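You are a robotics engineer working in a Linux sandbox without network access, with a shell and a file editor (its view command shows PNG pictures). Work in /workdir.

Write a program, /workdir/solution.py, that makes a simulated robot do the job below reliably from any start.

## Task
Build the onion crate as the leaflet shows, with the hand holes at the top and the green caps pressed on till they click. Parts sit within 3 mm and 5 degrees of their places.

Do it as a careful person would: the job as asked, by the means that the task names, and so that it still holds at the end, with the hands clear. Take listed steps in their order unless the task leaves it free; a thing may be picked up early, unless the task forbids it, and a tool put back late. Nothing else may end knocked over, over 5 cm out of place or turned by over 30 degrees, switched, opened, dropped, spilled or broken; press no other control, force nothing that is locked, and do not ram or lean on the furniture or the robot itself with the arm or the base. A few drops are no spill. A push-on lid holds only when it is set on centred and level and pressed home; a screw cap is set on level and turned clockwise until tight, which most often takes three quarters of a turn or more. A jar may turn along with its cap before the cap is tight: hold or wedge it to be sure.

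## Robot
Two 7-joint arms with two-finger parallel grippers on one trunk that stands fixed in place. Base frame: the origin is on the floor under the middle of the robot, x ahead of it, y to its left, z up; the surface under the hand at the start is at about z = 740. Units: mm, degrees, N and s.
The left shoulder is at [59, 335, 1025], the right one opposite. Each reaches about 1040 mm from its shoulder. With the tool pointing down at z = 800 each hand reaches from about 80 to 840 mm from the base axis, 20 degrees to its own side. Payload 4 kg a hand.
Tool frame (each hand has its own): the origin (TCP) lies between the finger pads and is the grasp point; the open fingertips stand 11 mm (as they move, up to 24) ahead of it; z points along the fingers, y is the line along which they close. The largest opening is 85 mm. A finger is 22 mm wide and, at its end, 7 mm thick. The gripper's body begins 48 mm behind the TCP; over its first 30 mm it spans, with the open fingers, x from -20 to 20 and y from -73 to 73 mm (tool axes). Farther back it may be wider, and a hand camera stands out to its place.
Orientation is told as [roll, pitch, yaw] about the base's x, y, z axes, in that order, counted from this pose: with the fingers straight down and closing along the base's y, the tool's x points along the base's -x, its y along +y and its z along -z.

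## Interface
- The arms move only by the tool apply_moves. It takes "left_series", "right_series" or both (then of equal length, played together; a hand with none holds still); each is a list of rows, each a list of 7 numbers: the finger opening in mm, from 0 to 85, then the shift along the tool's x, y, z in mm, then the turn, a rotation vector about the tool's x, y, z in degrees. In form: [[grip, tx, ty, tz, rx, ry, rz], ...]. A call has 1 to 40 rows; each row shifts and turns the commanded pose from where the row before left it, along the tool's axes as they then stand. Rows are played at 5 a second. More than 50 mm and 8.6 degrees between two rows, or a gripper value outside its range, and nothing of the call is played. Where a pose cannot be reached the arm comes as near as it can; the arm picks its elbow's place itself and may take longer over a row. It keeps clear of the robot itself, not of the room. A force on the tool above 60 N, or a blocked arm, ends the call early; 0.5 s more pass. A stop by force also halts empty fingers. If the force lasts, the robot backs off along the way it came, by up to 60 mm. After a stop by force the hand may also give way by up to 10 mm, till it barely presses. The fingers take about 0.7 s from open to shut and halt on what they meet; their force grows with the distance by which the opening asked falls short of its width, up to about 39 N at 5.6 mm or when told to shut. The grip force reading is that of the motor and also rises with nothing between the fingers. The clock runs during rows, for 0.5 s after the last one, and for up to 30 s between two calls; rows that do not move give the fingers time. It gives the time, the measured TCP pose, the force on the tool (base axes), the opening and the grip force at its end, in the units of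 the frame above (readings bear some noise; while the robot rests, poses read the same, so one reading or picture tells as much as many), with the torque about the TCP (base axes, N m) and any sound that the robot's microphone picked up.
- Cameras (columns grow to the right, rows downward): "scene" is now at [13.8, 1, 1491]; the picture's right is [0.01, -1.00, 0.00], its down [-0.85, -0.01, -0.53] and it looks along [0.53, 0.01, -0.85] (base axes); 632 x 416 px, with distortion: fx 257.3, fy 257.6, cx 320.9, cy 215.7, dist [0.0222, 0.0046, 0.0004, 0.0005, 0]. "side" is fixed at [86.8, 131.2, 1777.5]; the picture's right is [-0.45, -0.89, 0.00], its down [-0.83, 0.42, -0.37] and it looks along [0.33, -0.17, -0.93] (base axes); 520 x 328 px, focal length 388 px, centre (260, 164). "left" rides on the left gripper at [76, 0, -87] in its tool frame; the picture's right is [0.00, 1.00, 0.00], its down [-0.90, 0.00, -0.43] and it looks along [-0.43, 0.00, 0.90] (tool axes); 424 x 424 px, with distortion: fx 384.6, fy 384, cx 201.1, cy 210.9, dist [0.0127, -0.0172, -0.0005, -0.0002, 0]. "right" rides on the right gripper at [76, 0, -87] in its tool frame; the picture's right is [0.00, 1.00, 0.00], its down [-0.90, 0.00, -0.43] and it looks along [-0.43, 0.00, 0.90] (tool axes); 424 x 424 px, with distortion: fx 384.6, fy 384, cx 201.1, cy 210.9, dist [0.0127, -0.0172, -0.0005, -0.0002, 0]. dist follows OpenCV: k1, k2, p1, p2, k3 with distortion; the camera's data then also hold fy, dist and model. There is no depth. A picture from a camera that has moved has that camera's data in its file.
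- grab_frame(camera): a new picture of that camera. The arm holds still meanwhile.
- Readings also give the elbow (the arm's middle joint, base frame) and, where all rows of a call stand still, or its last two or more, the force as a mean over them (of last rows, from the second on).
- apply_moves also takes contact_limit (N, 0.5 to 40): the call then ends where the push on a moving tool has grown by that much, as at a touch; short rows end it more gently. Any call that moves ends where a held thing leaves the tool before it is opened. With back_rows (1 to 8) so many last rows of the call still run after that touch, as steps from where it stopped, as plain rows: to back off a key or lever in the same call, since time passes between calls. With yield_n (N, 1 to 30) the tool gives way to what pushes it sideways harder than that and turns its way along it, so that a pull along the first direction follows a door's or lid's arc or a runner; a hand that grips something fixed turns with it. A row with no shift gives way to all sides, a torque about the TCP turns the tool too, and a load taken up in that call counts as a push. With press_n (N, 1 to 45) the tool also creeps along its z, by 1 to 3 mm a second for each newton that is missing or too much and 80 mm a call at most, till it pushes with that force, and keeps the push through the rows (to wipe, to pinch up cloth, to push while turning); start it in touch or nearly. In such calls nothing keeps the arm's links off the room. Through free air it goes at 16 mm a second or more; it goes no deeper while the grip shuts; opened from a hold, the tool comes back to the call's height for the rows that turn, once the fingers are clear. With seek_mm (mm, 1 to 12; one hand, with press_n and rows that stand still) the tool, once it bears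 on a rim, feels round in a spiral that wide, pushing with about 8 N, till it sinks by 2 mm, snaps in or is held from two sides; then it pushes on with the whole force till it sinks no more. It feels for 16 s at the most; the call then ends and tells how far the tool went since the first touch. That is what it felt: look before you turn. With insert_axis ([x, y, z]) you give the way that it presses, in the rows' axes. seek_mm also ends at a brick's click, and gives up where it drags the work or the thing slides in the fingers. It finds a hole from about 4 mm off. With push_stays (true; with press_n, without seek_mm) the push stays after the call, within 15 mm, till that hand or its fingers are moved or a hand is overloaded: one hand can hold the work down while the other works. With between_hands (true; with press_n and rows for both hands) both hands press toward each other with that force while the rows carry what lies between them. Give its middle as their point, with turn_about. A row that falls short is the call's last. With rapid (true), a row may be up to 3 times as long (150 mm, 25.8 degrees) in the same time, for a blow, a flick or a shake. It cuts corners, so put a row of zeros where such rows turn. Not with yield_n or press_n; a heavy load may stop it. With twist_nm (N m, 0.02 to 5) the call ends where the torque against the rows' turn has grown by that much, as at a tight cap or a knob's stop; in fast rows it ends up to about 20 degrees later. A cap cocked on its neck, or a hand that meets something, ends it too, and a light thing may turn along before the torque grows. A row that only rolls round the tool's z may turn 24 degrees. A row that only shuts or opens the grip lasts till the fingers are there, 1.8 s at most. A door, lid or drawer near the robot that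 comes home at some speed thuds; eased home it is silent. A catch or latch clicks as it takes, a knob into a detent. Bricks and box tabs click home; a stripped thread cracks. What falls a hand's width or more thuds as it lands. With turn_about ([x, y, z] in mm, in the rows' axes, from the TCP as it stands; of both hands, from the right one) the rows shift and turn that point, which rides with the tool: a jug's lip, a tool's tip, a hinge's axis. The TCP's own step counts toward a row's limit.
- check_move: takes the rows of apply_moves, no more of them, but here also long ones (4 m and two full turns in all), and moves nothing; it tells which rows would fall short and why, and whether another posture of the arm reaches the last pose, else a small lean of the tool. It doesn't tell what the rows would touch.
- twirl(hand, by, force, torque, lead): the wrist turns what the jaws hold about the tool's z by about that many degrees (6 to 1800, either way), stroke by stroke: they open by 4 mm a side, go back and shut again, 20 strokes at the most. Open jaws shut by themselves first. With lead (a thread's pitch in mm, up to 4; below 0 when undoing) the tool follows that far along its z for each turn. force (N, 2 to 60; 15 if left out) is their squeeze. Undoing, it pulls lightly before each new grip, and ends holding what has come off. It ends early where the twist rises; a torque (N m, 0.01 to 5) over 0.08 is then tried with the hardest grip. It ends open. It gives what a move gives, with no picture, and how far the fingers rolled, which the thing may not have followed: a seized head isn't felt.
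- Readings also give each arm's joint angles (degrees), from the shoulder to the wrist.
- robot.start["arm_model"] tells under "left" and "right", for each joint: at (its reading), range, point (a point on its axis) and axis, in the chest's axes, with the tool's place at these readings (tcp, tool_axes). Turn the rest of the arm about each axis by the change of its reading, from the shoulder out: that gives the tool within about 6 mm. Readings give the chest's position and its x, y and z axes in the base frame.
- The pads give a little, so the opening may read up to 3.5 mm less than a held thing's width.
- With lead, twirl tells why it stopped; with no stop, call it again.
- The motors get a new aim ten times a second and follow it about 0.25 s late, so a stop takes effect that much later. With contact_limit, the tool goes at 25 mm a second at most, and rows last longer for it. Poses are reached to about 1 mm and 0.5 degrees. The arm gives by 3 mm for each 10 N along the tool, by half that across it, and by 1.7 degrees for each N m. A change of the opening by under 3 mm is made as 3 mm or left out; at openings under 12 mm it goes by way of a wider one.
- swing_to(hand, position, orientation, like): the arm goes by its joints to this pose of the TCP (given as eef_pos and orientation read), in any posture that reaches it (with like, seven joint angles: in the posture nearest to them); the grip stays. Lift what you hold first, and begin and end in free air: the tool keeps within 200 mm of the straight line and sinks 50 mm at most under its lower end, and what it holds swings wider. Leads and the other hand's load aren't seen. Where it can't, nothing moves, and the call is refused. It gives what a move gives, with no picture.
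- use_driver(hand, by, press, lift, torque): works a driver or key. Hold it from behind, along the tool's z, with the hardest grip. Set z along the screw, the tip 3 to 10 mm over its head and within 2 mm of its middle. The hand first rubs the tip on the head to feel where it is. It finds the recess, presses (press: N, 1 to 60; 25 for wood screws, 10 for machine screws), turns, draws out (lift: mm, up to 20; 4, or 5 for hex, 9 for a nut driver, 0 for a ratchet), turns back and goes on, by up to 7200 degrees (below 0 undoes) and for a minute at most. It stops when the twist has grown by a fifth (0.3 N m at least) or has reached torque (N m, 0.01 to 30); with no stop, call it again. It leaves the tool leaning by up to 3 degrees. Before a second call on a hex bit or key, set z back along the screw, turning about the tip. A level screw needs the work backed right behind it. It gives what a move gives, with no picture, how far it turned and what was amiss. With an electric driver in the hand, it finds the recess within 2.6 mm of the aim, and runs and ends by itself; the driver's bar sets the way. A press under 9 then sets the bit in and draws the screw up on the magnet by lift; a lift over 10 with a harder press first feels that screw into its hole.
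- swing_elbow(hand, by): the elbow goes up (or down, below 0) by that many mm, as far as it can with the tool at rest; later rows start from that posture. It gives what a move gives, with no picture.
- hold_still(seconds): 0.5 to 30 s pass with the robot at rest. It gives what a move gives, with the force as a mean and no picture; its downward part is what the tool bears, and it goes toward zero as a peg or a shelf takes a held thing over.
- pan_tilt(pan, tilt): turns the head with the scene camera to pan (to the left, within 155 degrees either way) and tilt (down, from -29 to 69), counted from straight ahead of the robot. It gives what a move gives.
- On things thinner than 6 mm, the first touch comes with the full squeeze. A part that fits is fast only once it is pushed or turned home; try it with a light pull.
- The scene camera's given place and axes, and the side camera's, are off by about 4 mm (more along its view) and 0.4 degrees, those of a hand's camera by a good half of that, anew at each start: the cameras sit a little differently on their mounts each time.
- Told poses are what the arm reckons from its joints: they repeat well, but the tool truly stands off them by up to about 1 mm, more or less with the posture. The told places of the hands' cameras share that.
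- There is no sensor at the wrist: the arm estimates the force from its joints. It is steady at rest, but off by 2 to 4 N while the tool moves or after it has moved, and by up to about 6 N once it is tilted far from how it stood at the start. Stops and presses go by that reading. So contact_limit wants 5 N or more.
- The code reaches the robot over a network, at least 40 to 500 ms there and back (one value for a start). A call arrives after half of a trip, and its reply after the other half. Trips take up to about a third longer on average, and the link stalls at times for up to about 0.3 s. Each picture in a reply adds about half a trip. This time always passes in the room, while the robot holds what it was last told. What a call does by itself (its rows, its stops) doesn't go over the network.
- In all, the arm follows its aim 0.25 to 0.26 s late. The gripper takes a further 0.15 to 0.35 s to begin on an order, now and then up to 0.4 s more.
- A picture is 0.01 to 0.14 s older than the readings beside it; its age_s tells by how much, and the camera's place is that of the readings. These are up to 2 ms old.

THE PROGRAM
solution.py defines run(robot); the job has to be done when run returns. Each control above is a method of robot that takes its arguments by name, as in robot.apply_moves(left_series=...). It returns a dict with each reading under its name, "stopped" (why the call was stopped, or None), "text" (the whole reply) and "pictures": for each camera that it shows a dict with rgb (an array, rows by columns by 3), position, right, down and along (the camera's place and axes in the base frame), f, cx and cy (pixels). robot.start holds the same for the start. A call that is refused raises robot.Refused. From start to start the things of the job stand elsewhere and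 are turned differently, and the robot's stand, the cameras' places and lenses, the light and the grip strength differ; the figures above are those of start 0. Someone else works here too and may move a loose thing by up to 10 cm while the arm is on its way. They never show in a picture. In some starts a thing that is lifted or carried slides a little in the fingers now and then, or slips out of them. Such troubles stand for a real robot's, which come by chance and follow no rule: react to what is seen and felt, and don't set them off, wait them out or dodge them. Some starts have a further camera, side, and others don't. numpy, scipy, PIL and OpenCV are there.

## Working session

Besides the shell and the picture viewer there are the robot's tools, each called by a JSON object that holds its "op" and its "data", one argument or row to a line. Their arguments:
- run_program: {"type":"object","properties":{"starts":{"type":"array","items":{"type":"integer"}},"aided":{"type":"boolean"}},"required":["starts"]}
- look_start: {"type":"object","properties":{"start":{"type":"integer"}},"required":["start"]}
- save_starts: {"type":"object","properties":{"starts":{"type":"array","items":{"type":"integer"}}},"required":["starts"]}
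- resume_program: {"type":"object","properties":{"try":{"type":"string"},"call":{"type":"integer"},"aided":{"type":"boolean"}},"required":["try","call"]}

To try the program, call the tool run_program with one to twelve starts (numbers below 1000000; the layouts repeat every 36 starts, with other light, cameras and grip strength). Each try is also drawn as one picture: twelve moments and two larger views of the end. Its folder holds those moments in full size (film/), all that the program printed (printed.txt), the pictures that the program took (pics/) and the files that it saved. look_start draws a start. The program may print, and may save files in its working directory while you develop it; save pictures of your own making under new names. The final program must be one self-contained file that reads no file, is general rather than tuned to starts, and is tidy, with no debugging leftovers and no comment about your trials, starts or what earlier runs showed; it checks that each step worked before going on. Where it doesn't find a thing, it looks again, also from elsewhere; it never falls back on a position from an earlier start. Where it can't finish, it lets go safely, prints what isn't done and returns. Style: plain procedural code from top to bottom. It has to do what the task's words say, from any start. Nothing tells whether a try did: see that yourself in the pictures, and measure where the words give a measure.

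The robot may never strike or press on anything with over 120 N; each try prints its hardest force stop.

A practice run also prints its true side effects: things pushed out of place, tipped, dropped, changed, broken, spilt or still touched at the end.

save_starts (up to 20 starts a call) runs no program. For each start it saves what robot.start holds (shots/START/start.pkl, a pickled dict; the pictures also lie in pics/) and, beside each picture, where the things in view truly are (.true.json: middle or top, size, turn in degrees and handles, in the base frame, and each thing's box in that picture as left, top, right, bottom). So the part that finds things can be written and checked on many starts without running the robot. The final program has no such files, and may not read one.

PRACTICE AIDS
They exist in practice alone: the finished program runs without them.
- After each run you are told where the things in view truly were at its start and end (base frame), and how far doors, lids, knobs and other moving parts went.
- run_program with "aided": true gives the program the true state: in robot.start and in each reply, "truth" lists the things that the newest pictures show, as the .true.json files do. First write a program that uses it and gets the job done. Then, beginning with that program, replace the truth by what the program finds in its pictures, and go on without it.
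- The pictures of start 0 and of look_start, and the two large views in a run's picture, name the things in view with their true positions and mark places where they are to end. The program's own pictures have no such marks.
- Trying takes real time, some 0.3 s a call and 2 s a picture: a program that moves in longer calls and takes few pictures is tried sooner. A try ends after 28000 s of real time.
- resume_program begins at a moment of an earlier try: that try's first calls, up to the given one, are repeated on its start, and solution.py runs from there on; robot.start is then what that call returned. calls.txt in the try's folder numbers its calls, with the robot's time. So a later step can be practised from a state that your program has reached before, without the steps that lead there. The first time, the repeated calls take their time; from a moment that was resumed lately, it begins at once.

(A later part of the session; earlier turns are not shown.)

```bash
cd /workdir; cat src/a_geo.py src/b_vis.py
```

```text
"""Build the onion crate: posts, end boards, slats, top rails and caps, in the leaflet's order.

Every part is located by fitting its known edges to the camera pictures. One hand carries a part
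while the other watches it, so that the part's seat in the fingers is measured just before it is
put in. Poses are 4 x 4 matrices in the base frame; units are mm, degrees and N.
"""
import itertools

import cv2
import numpy as np
from numpy.linalg import inv, norm
from scipy.spatial import cKDTree
from scipy.spatial.transform import Rotation

# ---------------------------------------------------------------- poses

UP = np.array([0.0, 0.0, 1.0])
FINGERS_DOWN = np.diag([-1.0, 1.0, -1.0])


def frame(position=(0, 0, 0), turn=(0, 0, 0)):
    """A pose from a position and a rotation vector."""
    pose = np.eye(4)
    pose[:3, :3] = Rotation.from_rotvec(np.array(turn, float), degrees=True).as_matrix()
    pose[:3, 3] = position
    return pose


def level(x, y, z, yaw=0.0):
    return frame((x, y, z), (0, 0, yaw))


def from_axes(position, axes):
    pose = np.eye(4)
    u, _, v = np.linalg.svd(np.array(axes, float).T)
    pose[:3, :3] = u @ v
    pose[:3, 3] = position
    return pose


def step_of(pose):
    """The shift and the rotation vector of a pose, as six numbers."""
    return np.r_[pose[:3, 3], Rotation.from_matrix(pose[:3, :3]).as_rotvec(degrees=True)]


def stepped(pose, step):
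    return pose @ frame(step[:3], step[3:])


def shifted(pose, by):
    return frame(by) @ pose


def apply(pose, points):
    return np.asarray(points, float) @ pose[:3, :3].T + pose[:3, 3]


def yaw_of(pose):
    return np.degrees(np.arctan2(pose[1, 0], pose[0, 0]))


def angle_between(a, b):
    return np.degrees(np.arccos(np.clip(np.dot(a, b) / norm(a) / norm(b), -1, 1)))


def wrap(angle):
    return (angle + 180) % 360 - 180


def unit(v):
    return v / np.maximum(norm(v, axis=-1, keepdims=True), 1e-9)


# ---------------------------------------------------------------- the parts and the hands

TABLE = 740.0
MAT = TABLE + 8
TENON = 15.7
POST_HEIGHT = 103.0
PIN_HEIGHT = 21.3
BEVEL = 0.15
CORNERS = [(105, 65), (-105, 65), (-105, -65), (105, -65)]
CAP_PROFILE = [(8.3, 0.0), (11.2, 5.5), (12.0, 11.5), (10.8, 17.5), (6.3, 23.0)]


def loop(points):
    return list(zip(points, points[1:] + points[:1]))


def rectangle(x, y, half_x, half_y, z):
    return loop([(x + a * half_x, y + b * half_y, z) for a, b in ((-1, -1), (1, -1), (1, 1), (-1, 1))])


def circle(x, y, radius, z):
    return loop([(x + radius * np.cos(a), y + radius * np.sin(a), z) for a in np.arange(16) * np.pi / 8])


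def prism(outline, axis, low, high, ridges):
    """The edges of an outline drawn out along an axis; ridges are its sharp corners."""
    near = [np.insert(np.array(p, float), axis, low + BEVEL) for p in outline]
    far = [np.insert(np.array(p, float), axis, high - BEVEL) for p in outline]
    return loop(near) + loop(far) + [(near[i], far[i]) for i in ridges]


def block(x0, x1, y0, y1, z0, z1):
    outline = [(x0 + BEVEL, y0 + BEVEL), (x1 - BEVEL, y0 + BEVEL), (x1 - BEVEL, y1 - BEVEL), (x0 + BEVEL, y1 - BEVEL)]
    return prism(outline, 2, z0, z1, range(4))


def along_edges(edges, spacing, trim):
    """Points along edges, with each one's direction and the number of its edge."""
    points, directions, numbers = [], [], []
    for number, (a, b) in enumerate(np.array(edges, float)):
        length = norm(b - a)
        margin = min(trim, length / 2)
        steps = np.linspace(margin, length - margin, int((length - 2 * margin) / spacing) + 1)
        points.append(a + np.outer(steps, (b - a) / length))
        directions.append(np.tile((b - a) / length, (len(steps), 1)))
        numbers.append(np.full(len(steps), number))
    return np.vstack(points), np.vstack(directions), np.concatenate(numbers)


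def shape(edges, boxes, bounds=None):
    """What is known of a kind of part: edges to look for, and boxes that hide or obstruct."""
    boxes = np.array(boxes, float)
    bounds = boxes if bounds is None else np.array(bounds, float)
    wire = along_edges(sum((block(*box) for box in bounds), []), 4.0, 0.0)[0]
    return {"edges": along_edges(edges, 2.0, 1.3), "boxes": boxes, "bounds": bounds, "wire": wire,
            "middle": (wire.min(0) + wire.max(0)) / 2}


def board_shape():
    box = (-122, 122, -82, 82, -18, 0)
    sockets = sum((rectangle(x, y, 7.2, 7.2, 0) for x, y in CORNERS), [])
    return shape(block(*box) + sockets, [box])


def post_shape():
    """The origin is at the shoulder above the tenon; the grooves face +x and +y."""
    h, w, g = POST_HEIGHT, 12 - BEVEL, 3.85
    outline = [(-w, -w), (w, -w), (w, -g), (6, -g), (6, g), (w, g), (w, w), (g, w), (g, 6), (-g, 6), (-g, w), (-w, w)]
    tenon = (-7, 7, -7, 7, -TENON, 1)
    edges = prism(outline, 2, 0, h, (0, 1, 2, 5, 6, 7, 10, 11)) + block(*tenon)
    boxes = [(-12, 6, -12, 6, 0, h), (-12, 12, -12, -g, 0, h), (-12, -g, -12, 12, 0, h), (g, 12, g, 12, 0, h),
             tenon, (-3.6, 3.6, -3.6, 3.6, h - 1, h + PIN_HEIGHT)]
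    return shape(edges, boxes, [(-12, 12, -12, 12, 0, h), tenon, (-4, 4, -4, 4, h, h + PIN_HEIGHT)])


def end_shape():
    x, top = 58.5 - BEVEL, 102 - BEVEL
    edges = prism([(-x, BEVEL), (x, BEVEL), (x, top), (-x, top)], 1, -3.5, 3.5, range(4))
    edges += [((-22, y, z), (22, y, z)) for y in (-3.35, 3.35) for z in (66, 86)]
    boxes = [(-58.5, 58.5, -3.5, 3.5, 0, 66), (-58.5, 58.5, -3.5, 3.5, 86, 102),
             (-58.5, -29, -3.5, 3.5, 0, 102), (29, 58.5, -3.5, 3.5, 0, 102)]
    return shape(edges, boxes, [(-58.5, 58.5, -3.5, 3.5, 0, 102)])


def slat_shape():
    quarter = [(98.35, 15.0), (96.5, 16.85), (76.5, 16.85), (68.5, 13.35)]
    half = quarter + [(-x, z) for x, z in quarter[::-1]]
    outline = [(x, 17 + z) for x, z in half] + [(-x, 17 - z) for x, z in half]
    boxes = [(-98.5, 98.5, -3.5, 3.5, 3.5, 30.5), (-98, -75, -3.5, 3.5, 0, 34), (75, 98, -3.5, 3.5, 0, 34)]
    return shape(prism(outline, 1, -3.5, 3.5, (0, 7, 8, 15)), boxes, [(-98.5, 98.5, -3.5, 3.5, 0, 34)])


def rail_shape():
    box = (-120, 120, -13, 13, 0, 10)
    holes = sum((circle(x, 0, 4.35, z) for x in (-105, 105) for z in (0, 10)), [])
    return shape(block(*box) + holes, [box])


def cap_shape():
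    return shape(circle(0, 0, 4.3, 0), [(-9, 9, -9, 9, 0, 23)], [(-11, 11, -11, 11, 0, 23)])


def fixture(*boxes):
    return shape(block(*boxes[0]), boxes)


SHAPES = {
    "board": board_shape(), "post": post_shape(), "end board": end_shape(), "slat": slat_shape(),
    "rail": rail_shape(), "cap": cap_shape(),
    "left mat": fixture((-31, 290, -140, 140, -8, 0),
                        *[(38 * i - 8, 38 * i + 8, y - 8, y + 8, 0, 12) for i in range(6) for y in (-85, 85)],
                        (205, 290, -72, -60, 0, 8), (205, 290, 60, 72, 0, 8)),
    "right mat": fixture((-130, 190, -140, 140, -8, 0), (-20, 20, -116, 116, 0, 17),
                         (72, 88, -50, 50, 0, 10), (137, 153, -50, 50, 0, 10)),
    "leaflet": fixture((0, 4, -211, 211, 0, 302)),
}

# Where the parts lie ready, in the frame of their mat.
LAID_OUT = {
    "left mat": [("slat", level(38 * i, 0, 0, 90)) for i in range(6)]
    + [("rail", level(x, 0, 8, 90)) for x in (222, 270)],
    "right mat": [("post", level(0, y, 2 + TENON, -90)) for y in (96, 32, -32, -96)]
    + [("end board", level(x, 0, 0, 90)) for x in (80, 145)],
}

LEAFLET_LEAN = frame(turn=(0, 28, 0))
CAMERA_ON_TOOL = from_axes((75.7, 0, -86.55), [(0, 1, 0), (-0.9026, 0, -0.4305), (-0.4305, 0, 0.9026)])


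def fingertip(gap):
    """How far the fingertips stand ahead of the TCP."""
    return 24 - 13 * (gap / 85) ** 2


def hand_boxes(gap):
    """The gripper as boxes in the tool frame: first the fingers, then its body, camera and wrist."""
    tip, y = fingertip(gap), gap / 2
    finger = [(-11, 11, y, y + 7, tip - 38, tip), (-11, 11, y, y + 14, tip - 38, tip - 4),
              (-14, 14, y + 10, y + 21, tip - 40, tip - 26), (-19, 19, y, y + 31, -48, tip - 37),
              (-19, 19, y, min(73, y + 43), -48, tip - 55)]
    mirrored = [(x0, x1, -y1, -y0, z0, z1) for x0, x1, y0, y1, z0, z1 in finger]
    body = [(-20, 20, -73, 73, -95, -48), (-40, 40, -45, 45, -150, -78), (-57, -28, -25, 25, -128, -79),
            (40, 104, -22, 22, -125, -79), (-48, 75, -48, 48, -230, -145), (-50, 50, -50, 50, -360, -230)]
    return np.array(finger + mirrored + body, float)


def new_part(kind, pose):
    return {"kind": kind, "pose": pose}


def middle_of(part):
    return apply(part["pose"], SHAPES[part["kind"]]["middle"])


# ---------------------------------------------------------------- pictures

def make_view(camera, picture, correction, parts, hands):
    """A picture with its camera's pose; hands are the grippers in it, as (pose, boxes)."""
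    told = from_axes(picture["position"], [picture["right"], picture["down"], picture["along"]])
    image = cv2.GaussianBlur(picture["rgb"].astype(np.float32) / 255, (0, 0), 0.7)
    noise = float(np.median(norm(image[:, 2:] - image[:, :-2], axis=2)))
    return {"camera": camera, "told": told, "pose": told @ correction, "image": image, "noise": noise,
            "focal": np.array([picture["f"], picture.get("fy", picture["f"])]),
            "centre": np.array([picture["cx"], picture["cy"]]),
            "dist": np.array(picture.get("dist", np.zeros(5)), float), "parts": parts, "hands": hands}


def project(view, points):
    """The pixels of points in the base frame."""
    local = (points - view["pose"][:3, 3]) @ view["pose"][:3, :3]
    flat = local[..., :2] / np.maximum(local[..., 2:], 1e-3)
    x, y = flat[..., 0], flat[..., 1]
    k1, k2, p1, p2, k3 = view["dist"]
    r = np.minimum(x * x + y * y, 2.5)
    gain = 1 + r * (k1 + r * (k2 + r * k3))
    bent = np.stack([x * gain + 2 * p1 * x * y + p2 * (r + 2 * x * x),
                     y * gain + p1 * (r + 2 * y * y) + 2 * p2 * x * y], -1)
    return bent * view["focal"] + view["centre"]


def ray_of(view, pixel):
    (fx, fy), (cx, cy) = view["focal"], view["centre"]
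    matrix = np.array([[fx, 0, cx], [0, fy, cy], [0, 0, 1]])
    flat = cv2.undistortPoints(np.array(pixel, float).reshape(-1, 1, 2), matrix, view["dist"])[:, 0]
    rays = unit(np.c_[flat, np.ones(len(flat))] @ view["pose"][:3, :3].T)
    return rays.reshape(np.shape(pixel)[:-1] + (3,))


def at_height(view, pixel, z):
    """Where the rays through pixels meet a level plane."""
    ray = ray_of(view, pixel)
    return view["pose"][:3, 3] + ray * (z - view["pose"][2, 3]) / np.minimum(ray[..., 2:], -1e-3)


def in_picture(view, pixels, margin=5):
    height, width = view["image"].shape[:2]
    return ((pixels >= margin) & (pixels <= np.array([width, height]) - 1 - margin)).all(-1)


def lookup(image, pixels):
    """Interpolated image values at an array of pixels."""
    flat = np.clip(pixels, -9, 9999).reshape(-1, 2).astype(np.float32)
    padded = np.resize(flat, (len(flat) // 1000 + 1, 1000, 2))
    values = cv2.remap(image, padded, None, cv2.INTER_LINEAR, borderMode=cv2.BORDER_REPLICATE)
    return values.reshape((-1,) + image.shape[2:])[:len(flat)].reshape(pixels.shape[:-1] + image.shape[2:])


def unhidden(view, points):
    """Which points the camera sees past the known parts and the grippers."""
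    eye = view["pose"][:3, 3]
    solids = [(p["pose"], SHAPES[p["kind"]]["boxes"], -0.45) for p in view["parts"]]
    solids += [(pose, boxes, 1.2) for pose, boxes in view["hands"]]
    seen = np.ones(len(points), bool)
    for pose, boxes, margin in solids:
        back = inv(pose)
        start = apply(back, eye)
        way = apply(back, points[seen]) - start
        way[np.abs(way) < 1e-6] = 1e-6
        a = (boxes[:, None, 0::2] - margin - start) / way
        b = (boxes[:, None, 1::2] + margin - start) / way
        enter, leave = np.minimum(a, b).max(2), np.maximum(a, b).min(2)
        seen[seen] = ~((enter < leave) & (enter > 0) & (enter < 1)).any(0)
    return seen


def cap_outline(eye):
    """The outline of a cap as it is seen from a point in its own frame."""
    angles = np.arange(48) * np.pi / 24
    rings = np.array([(r * np.cos(a), r * np.sin(a), z) for r, z in CAP_PROFILE for a in angles])
    sight = unit(np.array([0, 0, 11.5]) - eye)
    across = np.linalg.svd(sight[None])[2][1:]
    flat = (rings - eye) @ across.T / ((rings - eye) @ sight)[:, None]
    rim = rings[cv2.convexHull(flat.astype(np.float32), returnPoints=False)[:, 0]]
    points, directions, _ = along_edges(loop(list(rim)), 1.5, 0.75)
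    return points, directions


def edge_points(view, part):
    """A part's edge points in its own frame, with the outlines of its round pieces."""
    points, directions, numbers = SHAPES[part["kind"]]["edges"]
    eye = apply(inv(part["pose"]), view["pose"][:3, 3])
    if part["kind"] == "post":
        side = unit(np.cross(eye, UP)) * 4.0
        pin = [(s * side + UP * (POST_HEIGHT + 1), s * side + UP * (POST_HEIGHT + PIN_HEIGHT - 3)) for s in (-1, 1)]
        more, ways, extra = along_edges(pin, 1.5, 0.5)
        return np.vstack([points, more]), np.vstack([directions, ways]), np.r_[numbers, 500 + extra]
    if part["kind"] == "cap":
        more, ways = cap_outline(eye)
        return np.vstack([points, more]), np.vstack([directions, ways]), np.r_[numbers, np.full(len(more), 500)]
    return points, directions, numbers


def visible_edges(view, parts):
    """For each part, its edge points that can be seen, and told apart from other edges."""
    found = []
    for index, part in enumerate(parts):
        local, directions, numbers = edge_points(view, part)
        points = apply(part["pose"], local)
        ahead = (points - view["pose"][:3, 3]) @ view["pose"][:3, 2] > 20
        keep = ahead & in_picture(view, project(view, points))
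        keep[keep] = unhidden(view, points[keep])
        found.append((np.full(keep.sum(), index), numbers[keep], points[keep],
                      directions[keep] @ part["pose"][:3, :3].T))
    owner, number, points, directions = (np.concatenate(column) for column in zip(*found))
    pixels = project(view, points)
    tangent = project(view, points + 0.1 * directions) - pixels
    scale = norm(tangent, axis=1) * 10
    tangent = unit(tangent)
    normal = np.stack([-tangent[:, 1], tangent[:, 0]], 1)
    keep = scale > 0.08
    if len(pixels):
        i, j = cKDTree(pixels).query_pairs(4.5, output_type="ndarray").T
        apart = np.abs(((pixels[i] - pixels[j]) * normal[i]).sum(1))
        rivals = ((owner[i] != owner[j]) | (number[i] != number[j])) & (apart > 0.9) & (apart < 3.0)
        rivals &= np.abs((tangent[i] * tangent[j]).sum(1)) > 0.96
        keep[i[rivals]] = keep[j[rivals]] = False
    return {"owner": owner[keep], "points": points[keep], "pixels": pixels[keep],
            "tangent": tangent[keep], "normal": normal[keep], "weight": np.minimum(scale[keep] / 1.5, 1)}


def match_edges(view, edges, reach):
    """How far across each edge point the picture shows an edge, and how sure that is."""
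    across = np.arange(-reach - 1.25, reach + 1.3, 0.25)
    along = np.arange(-2.0, 2.1)
    pixels = (edges["pixels"][:, None, None] + across[:, None, None] * edges["normal"][:, None, None]
              + along[:, None] * edges["tangent"][:, None, None])
    profile = lookup(view["image"], pixels).mean(2)
    slope = norm(profile[:, 8:] - profile[:, :-8], axis=2)
    across = across[5:-5]
    left, middle, right = slope[:, :-2], slope[:, 1:-1], slope[:, 2:]
    merit = middle * ((middle >= left) & (middle > right)) * np.exp(-(across / reach) ** 2)
    pick = (np.arange(len(merit)), merit.argmax(1))
    bend = np.minimum(left[pick] - 2 * middle[pick] + right[pick], -1e-9)
    offset = across[pick[1]] + 0.125 * np.clip((left[pick] - right[pick]) / bend, -1, 1)
    floor = 0.012 + 1.2 * view["noise"]
    sure = np.clip((middle[pick] - floor) / (2 * floor), 0, 1) * (merit[pick] > 0)
    return offset, sure


def pixel_motion(view, points, about):
    """How the pixels of points move with the six numbers of a step of the frame that carries them."""
    axes = about[:3, :3].T
    arms = points - about[:3, 3]
    motion = [np.broadcast_to(axis, points.shape) for axis in axes]
    motion += [np.radians(np.cross(axis, arms)) for axis in axes]
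    here = project(view, points)
    return np.stack([(project(view, points + 0.01 * m) - here) * 100 for m in motion], 2)


def body(members, about, spread):
    """Parts, or views, that a fit may move as one; spread tells how far each of six ways."""
    return {"members": members, "about": about, "spread": np.array(spread, float) + 1e-4,
            "step": np.zeros(6), "start": [m["pose"] for m in members]}


def move_body(b, step):
    b["step"] = step
    change = frame(step[:3], step[3:])
    for member, start in zip(b["members"], b["start"]):
        member["pose"] = start @ change if b["about"] is None else b["about"] @ change @ inv(b["about"]) @ start


def fit(views, bodies, fixed=(), reaches=(5, 3.5, 2.5, 2.5)):
    """Move the bodies till the edges of their parts lie on those in the pictures.

    A body of views (about is None) corrects their cameras. Each body gets its remaining
    uncertainty as "doubt", and each part the share of its edges that was found as "found".
    """
    parts = [m for b in bodies if b["about"] is not None for m in b["members"]] + list(fixed)
    spread = np.concatenate([b["spread"] for b in bodies])
    for reach in reaches:
        rows, offsets, weights, shares, owners = [], [], [], [], []
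        for view in views:
            edges = visible_edges(view, parts)
            offset, sure = match_edges(view, edges, reach)
            row = np.zeros((len(offset), 6 * len(bodies)))
            for k, b in enumerate(bodies):
                if b["about"] is None:
                    moved = -np.full(len(offset), float(any(m is view for m in b["members"])))
                    about = view["pose"]
                else:
                    moved = np.array([any(m is p for m in b["members"]) for p in parts], float)[edges["owner"]]
                    about = stepped(b["about"], b["step"])
                motion = pixel_motion(view, edges["points"], about)
                row[:, 6 * k:6 * k + 6] = np.einsum("ni,nij->nj", edges["normal"], motion) * moved[:, None]
            rows.append(row), offsets.append(offset), weights.append(sure * edges["weight"])
            shares.append(edges["weight"]), owners.append(edges["owner"])
        row, offset, weight, share, owner = (np.concatenate(c) for c in (rows, offsets, weights, shares, owners))
        so_far = np.concatenate([b["step"] for b in bodies])
        change = np.zeros(len(spread))
        for tolerance in reach * np.array([0.6, 0.45, 0.3, 0.25, 0.25]):
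            miss = offset - row @ change
            trust = weight / (1 + (miss / tolerance) ** 2) ** 2
            normal = (row.T * trust) @ row + np.diag(spread ** -2)
            change = np.linalg.solve(normal, (row.T * trust) @ offset - so_far / spread ** 2)
        for k, b in enumerate(bodies):
            move_body(b, (so_far + change)[6 * k:6 * k + 6])
    doubt = np.sqrt(np.diag(inv(normal)))
    hit = (np.abs(offset - row @ change) < 1.0) & (weight > 0.1 * share)
    for k, b in enumerate(bodies):
        b["doubt"] = doubt[6 * k:6 * k + 6]
    for k, part in enumerate(parts):
        part["shown"] = share[owner == k].sum()
        part["found"] = (share * hit)[owner == k].sum() / max(part["shown"], 10)


def edge_maps(view):
    """The strength of the picture's edges for each of eight directions, from 0 to 1."""
    if "edge maps" not in view:
        gx = cv2.Sobel(view["image"], cv2.CV_32F, 1, 0) / 4
        gy = cv2.Sobel(view["image"], cv2.CV_32F, 0, 1) / 4
        total = np.sqrt((gx * gx + gy * gy).sum(2)) + 1e-6
        strength = np.maximum(total - 1.5 * view["noise"], 0)
        strength /= strength + 0.07
        view["edge maps"] = [strength * (norm(gx * np.cos(a) + gy * np.sin(a), axis=2) / total) ** 6
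                             for a in np.arange(8, dtype=np.float32) * np.float32(np.pi / 8)]
    return view["edge maps"]


def search(views, b, spans, grain=3.0):
    """Try a grid of steps of a body, within spans each way, and move it to the best one."""
    about = stepped(b["about"], b["step"])
    seen = []
    for view in views:
        edges = visible_edges(view, b["members"])
        every = len(edges["owner"]) // 220 + 1
        edges = {key: value[::every] for key, value in edges.items()}
        if len(edges["owner"]) > 5:
            seen.append((view, edges, pixel_motion(view, edges["points"], about), every))
    if not seen:
        return 0.0
    speed = np.max([np.percentile(norm(motion, axis=1), 85, axis=0) for _, _, motion, _ in seen], axis=0)
    counts = np.ceil(np.array(spans) * speed / grain)
    while np.prod(2 * counts + 1) > 30000:
        grain *= 1.15
        counts = np.ceil(np.array(spans) * speed / grain)
    grid = np.array(list(itertools.product(*[np.linspace(-s, s, 2 * int(n) + 1) for s, n in zip(spans, counts)])))
    turns = Rotation.from_rotvec(grid[:, 3:], degrees=True).as_matrix().astype(np.float32)
    score, total = np.zeros(len(grid)), 0.0
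    for view, edges, _, every in seen:
        local = apply(inv(about), edges["points"]).astype(np.float32)
        sector = np.round(np.arctan2(edges["normal"][:, 1], edges["normal"][:, 0]) * 8 / np.pi).astype(int) % 8
        width = 2 * int(grain / 2) + 1
        for k in np.unique(sector):
            spread_out = cv2.GaussianBlur(cv2.dilate(edge_maps(view)[k], np.ones((width, width))), (0, 0), grain / 3)
            moved = np.einsum("gij,nj->gni", turns, local[sector == k]) + grid[:, None, :3]
            pixels = project(view, apply(about, moved))
            score += every * (lookup(spread_out, pixels) * in_picture(view, pixels, 1)) @ edges["weight"][sector == k]
        total += every * edges["weight"].sum()
    nearness = 1 - 0.04 * norm(grid / (np.array(spans) + 1e-6), axis=1)
    best = (score * nearness).argmax()
    move_body(b, step_of(inv(b["about"]) @ stepped(about, grid[best])))
    return score[best] / total


def locate(views, members, about, spread, spans, doubtful=0.93):
    """Fit parts where they are thought to be and, if in doubt, where a search puts them; keep the better."""
    near = body(members, about, spread)
    fit(views, [near], reaches=(3, 2.5))
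    scores = [(part["found"], part["shown"]) for part in members]
    if share_found(members) < doubtful:
        before = share_found(members)
        wide = body(members, stepped(about, near["step"]), spread)
        search(views, wide, spans, 4.0)
        fit(views, [body(members, stepped(wide["about"], wide["step"]), 2 * np.array(spread))], reaches=(5, 3.5, 2.5, 2.5))
        if share_found(members) < before + 0.04:
            move_body(near, near["step"])
            for part, score in zip(members, scores):
                part["found"], part["shown"] = score
    return share_found(members)


def share_found(parts):
    return sum(part["found"] * part["shown"] for part in parts) / max(sum(part["shown"] for part in parts), 1)
```

```bash
cd /workdir; cat src/c_find.py src/d_move.py
```

```text
# ---------------------------------------------------------------- finding things by colour

def colour_maps(view):
    """How much each pixel looks like wood, the pale table, a dark mat or a green cap."""
    if "colours" not in view:
        height, width = view["image"].shape[:2]
        pixels = np.stack(np.meshgrid(np.arange(0, width, 6), np.arange(0, height, 6)), -1).reshape(-1, 2)
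        places = at_height(view, pixels, TABLE)
        ahead = (places[:, 0] > 150) & (places[:, 0] < 900) & (np.abs(places[:, 1]) < 600)
        colours = lookup(view["image"], pixels[ahead] if ahead.sum() > 200 else pixels)
        white = np.median(colours[colours[:, 2] >= np.percentile(colours[:, 2], 75)], axis=0)
        red, green, blue = np.moveaxis(view["image"] / white, 2, 0)
        wood = np.clip(((red - blue) / (red + blue + 0.1) - 0.05) / 0.08, 0, 1)
        bright = np.clip(((red + green + blue) / 3 - 0.5) / 0.2, 0, 1)
        view["colours"] = {"wood": wood, "pale": (1 - wood) * bright, "dark": (1 - wood) * (1 - bright),
                           "green": (green - np.maximum(red, blue)) / (green + 0.08)}
    return view["colours"]


def ring(box, margin, spacing=30.0):
    """Points round the top of a box, that far outside its edge."""
    x0, x1, y0, y1, _, z = box
    outline = rectangle((x0 + x1) / 2, (y0 + y1) / 2, (x1 - x0) / 2 + margin, (y1 - y0) / 2 + margin, z)
    return along_edges(outline, spacing, 5.0)[0]


def colour_marks(kind):
    """Points in a thing's frame, and the colour that is to be seen at them."""
    box = SHAPES[kind]["boxes"][0]
    if kind == "leaflet":
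        pictures = [(9, 79, -152, -49, 0), (25, 72, 66, 140, 0)]
        upright = LEAFLET_LEAN @ frame(turn=(0, -90, 0))
        return [(colour, apply(upright, np.vstack([ring((*p[:4], 0, 0), margin, 15.0) for p in pictures])))
                for colour, margin in (("wood", -9), ("pale", 18))]
    if kind == "board":
        return [("wood", np.vstack([ring(box, -7), ring(box, -50)])), ("pale", ring(box, 14))]
    wood = [apply(pose, SHAPES[name]["middle"] + along) for name, pose in LAID_OUT[kind]
            for along in np.outer((-0.7, 0, 0.7), np.eye(3)[2 if name == "post" else 0])
            * np.ptp(SHAPES[name]["wire"], axis=0) / 2]
    return [("dark", ring(box, -7)), ("pale", ring(box, 12)), ("wood", np.array(wood))]


def find_by_colour(view, kind, z, low, high):
    """The level pose, between two corners (x, y, yaw), at which a thing's colours match best."""
    maps, marks = colour_maps(view), colour_marks(kind)
    for step in (np.array([14.0, 14.0, 9.0]), np.array([3.0, 3.0, 1.5])):
        xs, ys, yaws = (np.arange(a, b + s / 2, s) for a, b, s in zip(low, high, step))
        places = np.array([(x, y, z) for x in xs for y in ys], np.float32)
        blurred = {colour: cv2.GaussianBlur(maps[colour], (0, 0), step[0] / 9) for colour, _ in marks}
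        scores = np.array([np.mean([lookup(blurred[colour], project(view, places[:, None] + apply(
            level(0, 0, 0, yaw), points))).mean(1) for colour, points in marks], axis=0) for yaw in yaws])
        turn, place = np.nonzero(scores >= scores.max() - (0.02 if step[0] < 5 else 0))
        best = np.c_[places[place, :2], yaws[turn]].mean(0)
        low, high = best - 1.3 * step, best + 1.3 * step
    return level(best[0], best[1], z, best[2]), scores.max()


def floor_at(point):
    """The height of the mat or the table under a point."""
    for mat in (job["left mat"], job["right mat"]):
        box = SHAPES[mat["kind"]]["boxes"][:1]
        if distance_to_boxes(apply(inv(mat["pose"]), [(point[0], point[1], MAT)]), box) < 0.5:
            return MAT
    return TABLE


def green_spots(view):
    """The middles of the caps that lie on the table or on a mat in a picture."""
    xs, ys = np.arange(120.0, 950, 2.5), np.arange(-700.0, 700, 2.5)
    grid = np.stack([*np.meshgrid(xs, ys, indexing="ij"), np.full((len(xs), len(ys)), TABLE + 15)], -1)
    pixels = project(view, grid)
    ahead = (grid - view["pose"][:3, 3]) @ view["pose"][:3, 2] > 20
    green = np.clip(lookup(colour_maps(view)["green"], pixels) / 0.12, 0, 1) * in_picture(view, pixels, 1) * ahead
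    green = cv2.GaussianBlur(green.astype(np.float32), (0, 0), 2.6)
    peaks = (green > 0.42) & (green == cv2.dilate(green, np.ones((11, 11))))
    spots = []
    for pixel, point in zip(pixels[peaks], grid[peaks]):
        spot = at_height(view, pixel, floor_at(point) + 11.5)
        x, y, _ = apply(inv(job["leaflet"]["pose"]), point)
        if (x < 0 or abs(y) > 330) and all(norm(spot - other) > 15 for other in spots):
            spots.append(spot)
    return spots


def cap_pose(middle, axis):
    """The pose of a cap with this middle and axis; its y axis is level."""
    pose = level(*middle, np.degrees(np.arctan2(axis[1], axis[0]))) @ frame(turn=(0, angle_between(axis, UP), 0))
    return pose @ frame(-SHAPES["cap"]["middle"])


def cap_axis(views, middle):
    """Which way a cap's top points: away from its dark hole, or up if no picture shows the hole."""
    count = np.arange(900) + 0.5
    z, angle = 1 - count / 450, count * np.pi * (3 - np.sqrt(5))
    ways = np.c_[np.sqrt(1 - z * z) * np.cos(angle), np.sqrt(1 - z * z) * np.sin(angle), z]
    u = unit(np.cross(ways, UP))
    spokes = np.stack([np.cos(a) * u + np.sin(a) * np.cross(ways, u) for a in np.arange(10) * np.pi / 5], 1)
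    mouths = middle + 11.5 * ways[:, None]
    score = np.zeros(len(ways))
    for view in views:
        facing = ways @ unit(view["pose"][:3, 3] - middle)
        if in_picture(view, project(view, middle), 25) and unhidden(view, np.array([middle + 13 * UP]))[0]:
            hole, face = (lookup(view["image"][..., 1], project(view, mouths + r * spokes)) for r in (2.0, 6.3))
            score += np.clip(1 - hole.mean(1) / (np.sort(face, axis=1)[:, 2] + 0.01), 0, 1) ** 2 * (facing > 0.25)
    log("   hole", np.sqrt(score.max()), ways[score.argmax()])  #DEV
    return -unit((score[:, None] * ways)[score > 0.8 * score.max()].sum(0)) if score.max() > 0.3 ** 2 else UP


# ---------------------------------------------------------------- moving

OTHER = {"left": "right", "right": "left"}
SIDE = {"left": 1, "right": -1}
SAFE_HEIGHT = TABLE + 168
HOME_JOINTS = {"left": [-13, 31, -50, 81, 24, 79, 90], "right": [2, 21, -38, 83, 13, 80, 90]}

job = {}


class Setback(Exception):
    """A step has not worked and must be started afresh."""


def tool_pose(position, yaw=0.0, lean=(0, 0)):
    """A tool pose that points down, leant about its level axes and then turned by yaw."""
    pose = level(*position, yaw) @ frame(turn=(*lean, 0))
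    pose[:3, :3] = pose[:3, :3] @ FINGERS_DOWN
    return pose


def yaw_and_lean(pose):
    x, y, z, w = Rotation.from_matrix(pose[:3, :3] @ FINGERS_DOWN).as_quat()
    yaw = np.degrees(2 * np.arctan2(z, w))
    rest = level(0, 0, 0, -yaw)[:3, :3] @ pose[:3, :3] @ FINGERS_DOWN
    return yaw, Rotation.from_matrix(rest).as_rotvec(degrees=True)[:2]


def measured(hand):
    pose = frame(job["now"][hand + "_eef_pos"])
    pose[:3, :3] = Rotation.from_euler("xyz", job["now"][hand + "_orientation"], degrees=True).as_matrix() @ FINGERS_DOWN
    return pose


def opening(hand):
    return job["now"][hand + "_finger_gap"]


def posture(hand, pose):
    """The arm's wrist and elbow for a tool pose, its last joint's angle, and how near its limits it is."""
    shoulder = job[hand]["shoulder"]
    wrist = pose[:3, 3] - 310 * pose[:3, 2]
    span = norm(wrist - shoulder)
    way = (wrist - shoulder) / span
    along = min((421 ** 2 - 314 ** 2 + span ** 2) / (2 * span), 421)
    outward = unit(np.array([-way[1], way[0], 0]))
    raised = UP / norm(way[:2]) - way * way[2] / norm(way[:2])
    elbow = shoulder + along * way + np.sqrt(421 ** 2 - along ** 2) * (0.97 * raised + 0.24 * SIDE[hand] * outward)
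    forearm = unit(wrist - elbow) @ pose[:3, :3]
    pitch, roll = np.degrees(np.arccos(forearm[2])), np.degrees(np.arctan2(forearm[1], forearm[0]))
    over = np.array([(span - 680) / 45, (280 - span) / 33, (pitch - 98) / 16, (35 - pitch) / 20, (abs(roll) - 135) / 25])
    return {"wrist": wrist, "elbow": elbow, "roll": roll, "strain": max(over.max(), 0)}


def arms_apart(hand, pose, other_pose):
    """About how much room there is between the two arms with their tools at these poses."""
    arms = []
    for name, tool in ((hand, pose), (OTHER[hand], other_pose)):
        arm = posture(name, tool)
        arms.append(np.vstack([apply(tool, [(0, 0, -20), (55, 0, -100), (0, 0, -90), (10, 0, -200)]),
                               np.linspace(arm["wrist"], arm["elbow"], 5)]))
    return norm(arms[0][:, None] - arms[1], axis=2).min() - 130


def box_corners(boxes):
    return np.array([corner for box in boxes for corner in itertools.product(*box.reshape(3, 2))])


def load_points(kind, in_hand):
    """The corners of a held part in the tool frame, with room for it to slide a little."""
    return apply(in_hand, box_corners(SHAPES[kind]["bounds"])) + (0, 0, 12)


def underside(hand):
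    """Points in the tool frame that tell how low the hand and what it holds reach."""
    points = box_corners(hand_boxes(opening(hand)))
    part = job[hand]["holds"]
    if part is None:
        return points
    return np.vstack([points, load_points(part["kind"], job[hand]["in hand"])])


def raised(pose, points):
    """The pose, lifted as far as needed to keep these points above everything on the table."""
    return shifted(pose, UP * max(SAFE_HEIGHT - apply(pose, points)[:, 2].min(), 0))


def over_the_top(hand, start, goal, points):
    """Poses from start to goal at a safe height, turning the way round that the wrist allows."""
    a, b = raised(start, points), raised(goal, points)
    (yaw_a, lean_a), (yaw_b, lean_b) = yaw_and_lean(a), yaw_and_lean(b)
    short = wrap(yaw_b - yaw_a)
    paths = []
    for turn in (short, short - np.copysign(360, short)):
        count = int(max(norm(b[:3, 3] - a[:3, 3]) / 45, np.hypot(turn, norm(lean_b - lean_a)) / 8)) + 1
        paths.append([raised(tool_pose(a[:3, 3] + t * (b[:3, 3] - a[:3, 3]), yaw_a + t * turn,
                                       lean_a + t * (lean_b - lean_a)), points) for t in np.linspace(0, 1, count + 1)])
    jumps = [np.abs(np.diff([posture(hand, pose)["roll"] for pose in path])).max() > 180 for path in paths]
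    return paths[int(jumps[0] and not jumps[1])]


def rows_through(start, poses, grip, stride=48.0, turn=8.4):
    """Rows that lead from a pose through the given ones in straight lines."""
    rows = []
    for pose in poses:
        step = step_of(inv(start) @ pose)
        count = int(np.ceil(max(norm(step[:3]) / stride, norm(step[3:]) / turn) - 1e-3))
        for k in range(count):
            shift = frame(turn=-step[3:] * k / count)[:3, :3] @ step[:3] / count
            rows.append([float(v) for v in (grip, *shift, *step[3:] / count)])
        start = pose if count else start
    return rows


def can_reach(hand, poses):
    """Whether the arm can pass through these poses from where it is."""
    rows = rows_through(job[hand]["aim"], poses, job[hand]["grip"], 1000, 90)
    reply = job["robot"].check_move(**{hand + "_series": rows}) if rows else {}
    if reply.get(hand + " hand would fall short"): log("   check", hand, len(rows), reply.get(hand + " hand would fall short")[:110])  #DEV
    return not reply.get(hand + " hand would fall short")


def is_astray(hand):
    off = step_of(inv(job[hand]["aim"]) @ measured(hand))
    return norm(off[:3]) > 5 or norm(off[3:]) > 2


def is_holding(hand):
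    return abs(opening(hand) - job[hand]["width"] + 0.5) < 3


def move(hand, poses, stride=48.0, rest=0, **options):
    """Move through poses and then rest for some rows. Returns whether the hand got there."""
    state = job[hand]
    rows = rows_through(state["aim"], poses, state["grip"], stride) + [[float(state["grip"])] + [0.0] * 6] * rest
    lag = measured(hand)[:3, 3] - state["aim"][:3, 3]
    for first in range(0, len(rows), 40):
        reply = job["now"] = job["robot"].apply_moves(**{hand + "_series": rows[first:first + 40]}, **options)
        job["heard"] += str(reply.get("heard", ""))
        trail = [state["aim"]]
        for row in rows[first:first + 40]:
            trail.append(stepped(trail[-1], np.array(row[1:])))
        arrived = not reply["stopped"]
        state["aim"] = trail[-1] if arrived else point_on_trail(trail, shifted(measured(hand), -lag))
        note_reply(hand)  #DEV
        if is_astray(hand) and (not options or any("out of reach" in key for key in reply)):
            job["now"] = job["robot"].hold_still(seconds=0.8)
            if is_astray(hand):
                log("   resync", hand, step_of(inv(state["aim"]) @ measured(hand)))  #DEV
                state["aim"], arrived = measured(hand), False
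        if state["holds"] is not None and not is_holding(hand):
            raise Setback(f"the {state['holds']['kind']} slipped from the fingers")
        if not arrived:
            return False
    return True


def point_on_trail(trail, pose):
    """The pose on a trail of poses that is nearest to the given one."""
    between = [stepped(a, t * step_of(inv(a) @ b)) for a, b in zip(trail, trail[1:]) for t in np.linspace(0, 1, 21)]
    return min(between, key=lambda p: norm(p[:3, 3] - pose[:3, 3]) + 60 * norm(p[:3, :3] - pose[:3, :3]))


def set_grip(hand, grip):
    job[hand]["grip"] = grip
    return move(hand, [], rest=4)


def move_by(hand, shift, **options):
    return move(hand, [shifted(job[hand]["aim"], shift)], **options)


def rise(hand):
    """Straight up, till the hand and what it holds are above everything on the table."""
    return move(hand, [raised(job[hand]["aim"], underside(hand))], rest=2)


def park(hand):
    """Out to the hand's own side, clear of the scene camera's view and of the other arm."""
    position, yaw = [400.0, SIDE[hand] * 520.0, TABLE + 340], SIDE[hand] * 90
    arrived = move(hand, over_the_top(hand, job[hand]["aim"], tool_pose(position, yaw), underside(hand)))
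    if not arrived or np.abs(np.subtract(job["now"][hand + "_joint angles"], job[hand]["home"])).max() > 50:
        swing_home(hand)


def swing_home(hand):
    """By the joints to the place at the side, in the posture from which the wrist turns freely."""
    position, yaw = [400.0, SIDE[hand] * 520.0, TABLE + 340], SIDE[hand] * 90
    move_by(hand, UP * max(position[2] - job[hand]["aim"][2, 3], 0))
    job["now"] = job["robot"].swing_to(hand=hand, position=position, orientation=[0, 0, yaw], like=HOME_JOINTS[hand])
    job[hand].update(aim=tool_pose(position, yaw), home=job["now"][hand + "_joint angles"])
    log("   home", hand, job["now"][hand + "_joint angles"])  #DEV


def travel(hand, goal, rest=0):
    """To a pose, over the top of everything; if the arm sticks on the way, anew from the side."""
    for last_try in (False, True):
        if move(hand, over_the_top(hand, job[hand]["aim"], goal, underside(hand)) + [goal], rest=rest):
            return True
        if not last_try:
            park(hand)
    return False


def clearance(pose, grip, things):
    """How near the hand at a pose comes to the table and to these things."""
    boxes = hand_boxes(grip)
    corners = apply(pose, box_corners(boxes))
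    room = corners[:, 2].min() - TABLE
    for thing in things:
        form = SHAPES[thing["kind"]]
        if norm(middle_of(thing) - pose[:3, 3]) < 450:
            wire = apply(inv(pose) @ thing["pose"], form["wire"])
            room = min(room, distance_to_boxes(wire, boxes),
                       distance_to_boxes(apply(inv(thing["pose"]), corners), form["boxes"]))
    return room


def distance_to_boxes(points, boxes):
    outside = np.maximum(boxes[:, None, 0::2] - points, points - boxes[:, None, 1::2])
    return np.sqrt((np.maximum(outside, 0) ** 2).sum(2).min())


# ---------------------------------------------------------------- looking

def look(camera):
    """A new picture. A hand's picture also tells where its tool, and so what it holds, truly is."""
    reply = job["robot"].grab_frame(camera=camera)
    job["truth"] = reply.get("truth", [])  #DEV
    picture = reply["pictures"][camera]
    view = make_view(camera, picture, job[camera]["correction"] if camera in OTHER else np.eye(4), job["things"], [])
    for hand in OTHER:
        boxes = hand_boxes(opening(hand))
        if hand == camera:
            view["tool"] = view["told"] @ inv(CAMERA_ON_TOOL)
            view["hands"].append((view["tool"], boxes[:10]))
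        else:
            view["hands"].append((measured(hand), boxes))
    return view


def aimed_at(target, distance, yaw, lean):
    """The tool pose that puts the target in the middle of its camera's picture."""
    camera = tool_pose((0, 0, 0), yaw, lean) @ CAMERA_ON_TOOL
    return tool_pose(target - distance * camera[:3, 2] - camera[:3, 3], yaw, lean)


def go_to_view(hand, target, distance, misfit, others=None):
    """Bring a hand's camera to a good place to see a target from; misfit rates a line of sight."""
    others = [job[OTHER[hand]]["aim"]] if others is None else others
    points = underside(hand)
    here = posture(hand, job[hand]["aim"])["roll"]
    camera = job[hand]["aim"] @ CAMERA_ON_TOOL
    sight = target - camera[:3, 3]
    choices = []
    if angle_between(sight, camera[:3, 2]) < 11 and norm(sight) > distance - 50:
        choices.append((misfit(unit(sight)) + abs(norm(sight) - distance) / 100, job[hand]["aim"]))
    for yaw, lean_x, lean_y in itertools.product(range(0, 360, 15), (-36, -18, 0, 18, 36), (-45, -30, -15, 0, 15, 30)):
        for farther in (0, 70, 140):
            pose = aimed_at(target, distance + farther, yaw, (lean_x, lean_y))
            arm = posture(hand, pose)
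            if arm["strain"] < 0.8 and apply(pose, points)[:, 2].min() > SAFE_HEIGHT - 2:
                cost = misfit((pose @ CAMERA_ON_TOOL)[:3, 2]) + farther / 100 + 2 * arm["strain"] ** 2
                cost += np.hypot(lean_x, lean_y) / 100 + abs(arm["roll"] - here) / 400
                choices.append((cost + norm(pose[:3, 3] - job[hand]["aim"][:3, 3]) / 1000, pose))
    tries = 0
    for _, pose in sorted(choices, key=lambda choice: choice[0]):
        if min(arms_apart(hand, pose, other) for other in others) > 50 and clearance(pose, 85, [job["leaflet"]]) > 30:
            if can_reach(hand, thinned(over_the_top(hand, job[hand]["aim"], pose, points))):
                return travel(hand, pose, rest=2)
            tries += 1
            if tries == 8:
                break
    return False


def thinned(path):
    return path[:-1:4] + path[-1:]
```

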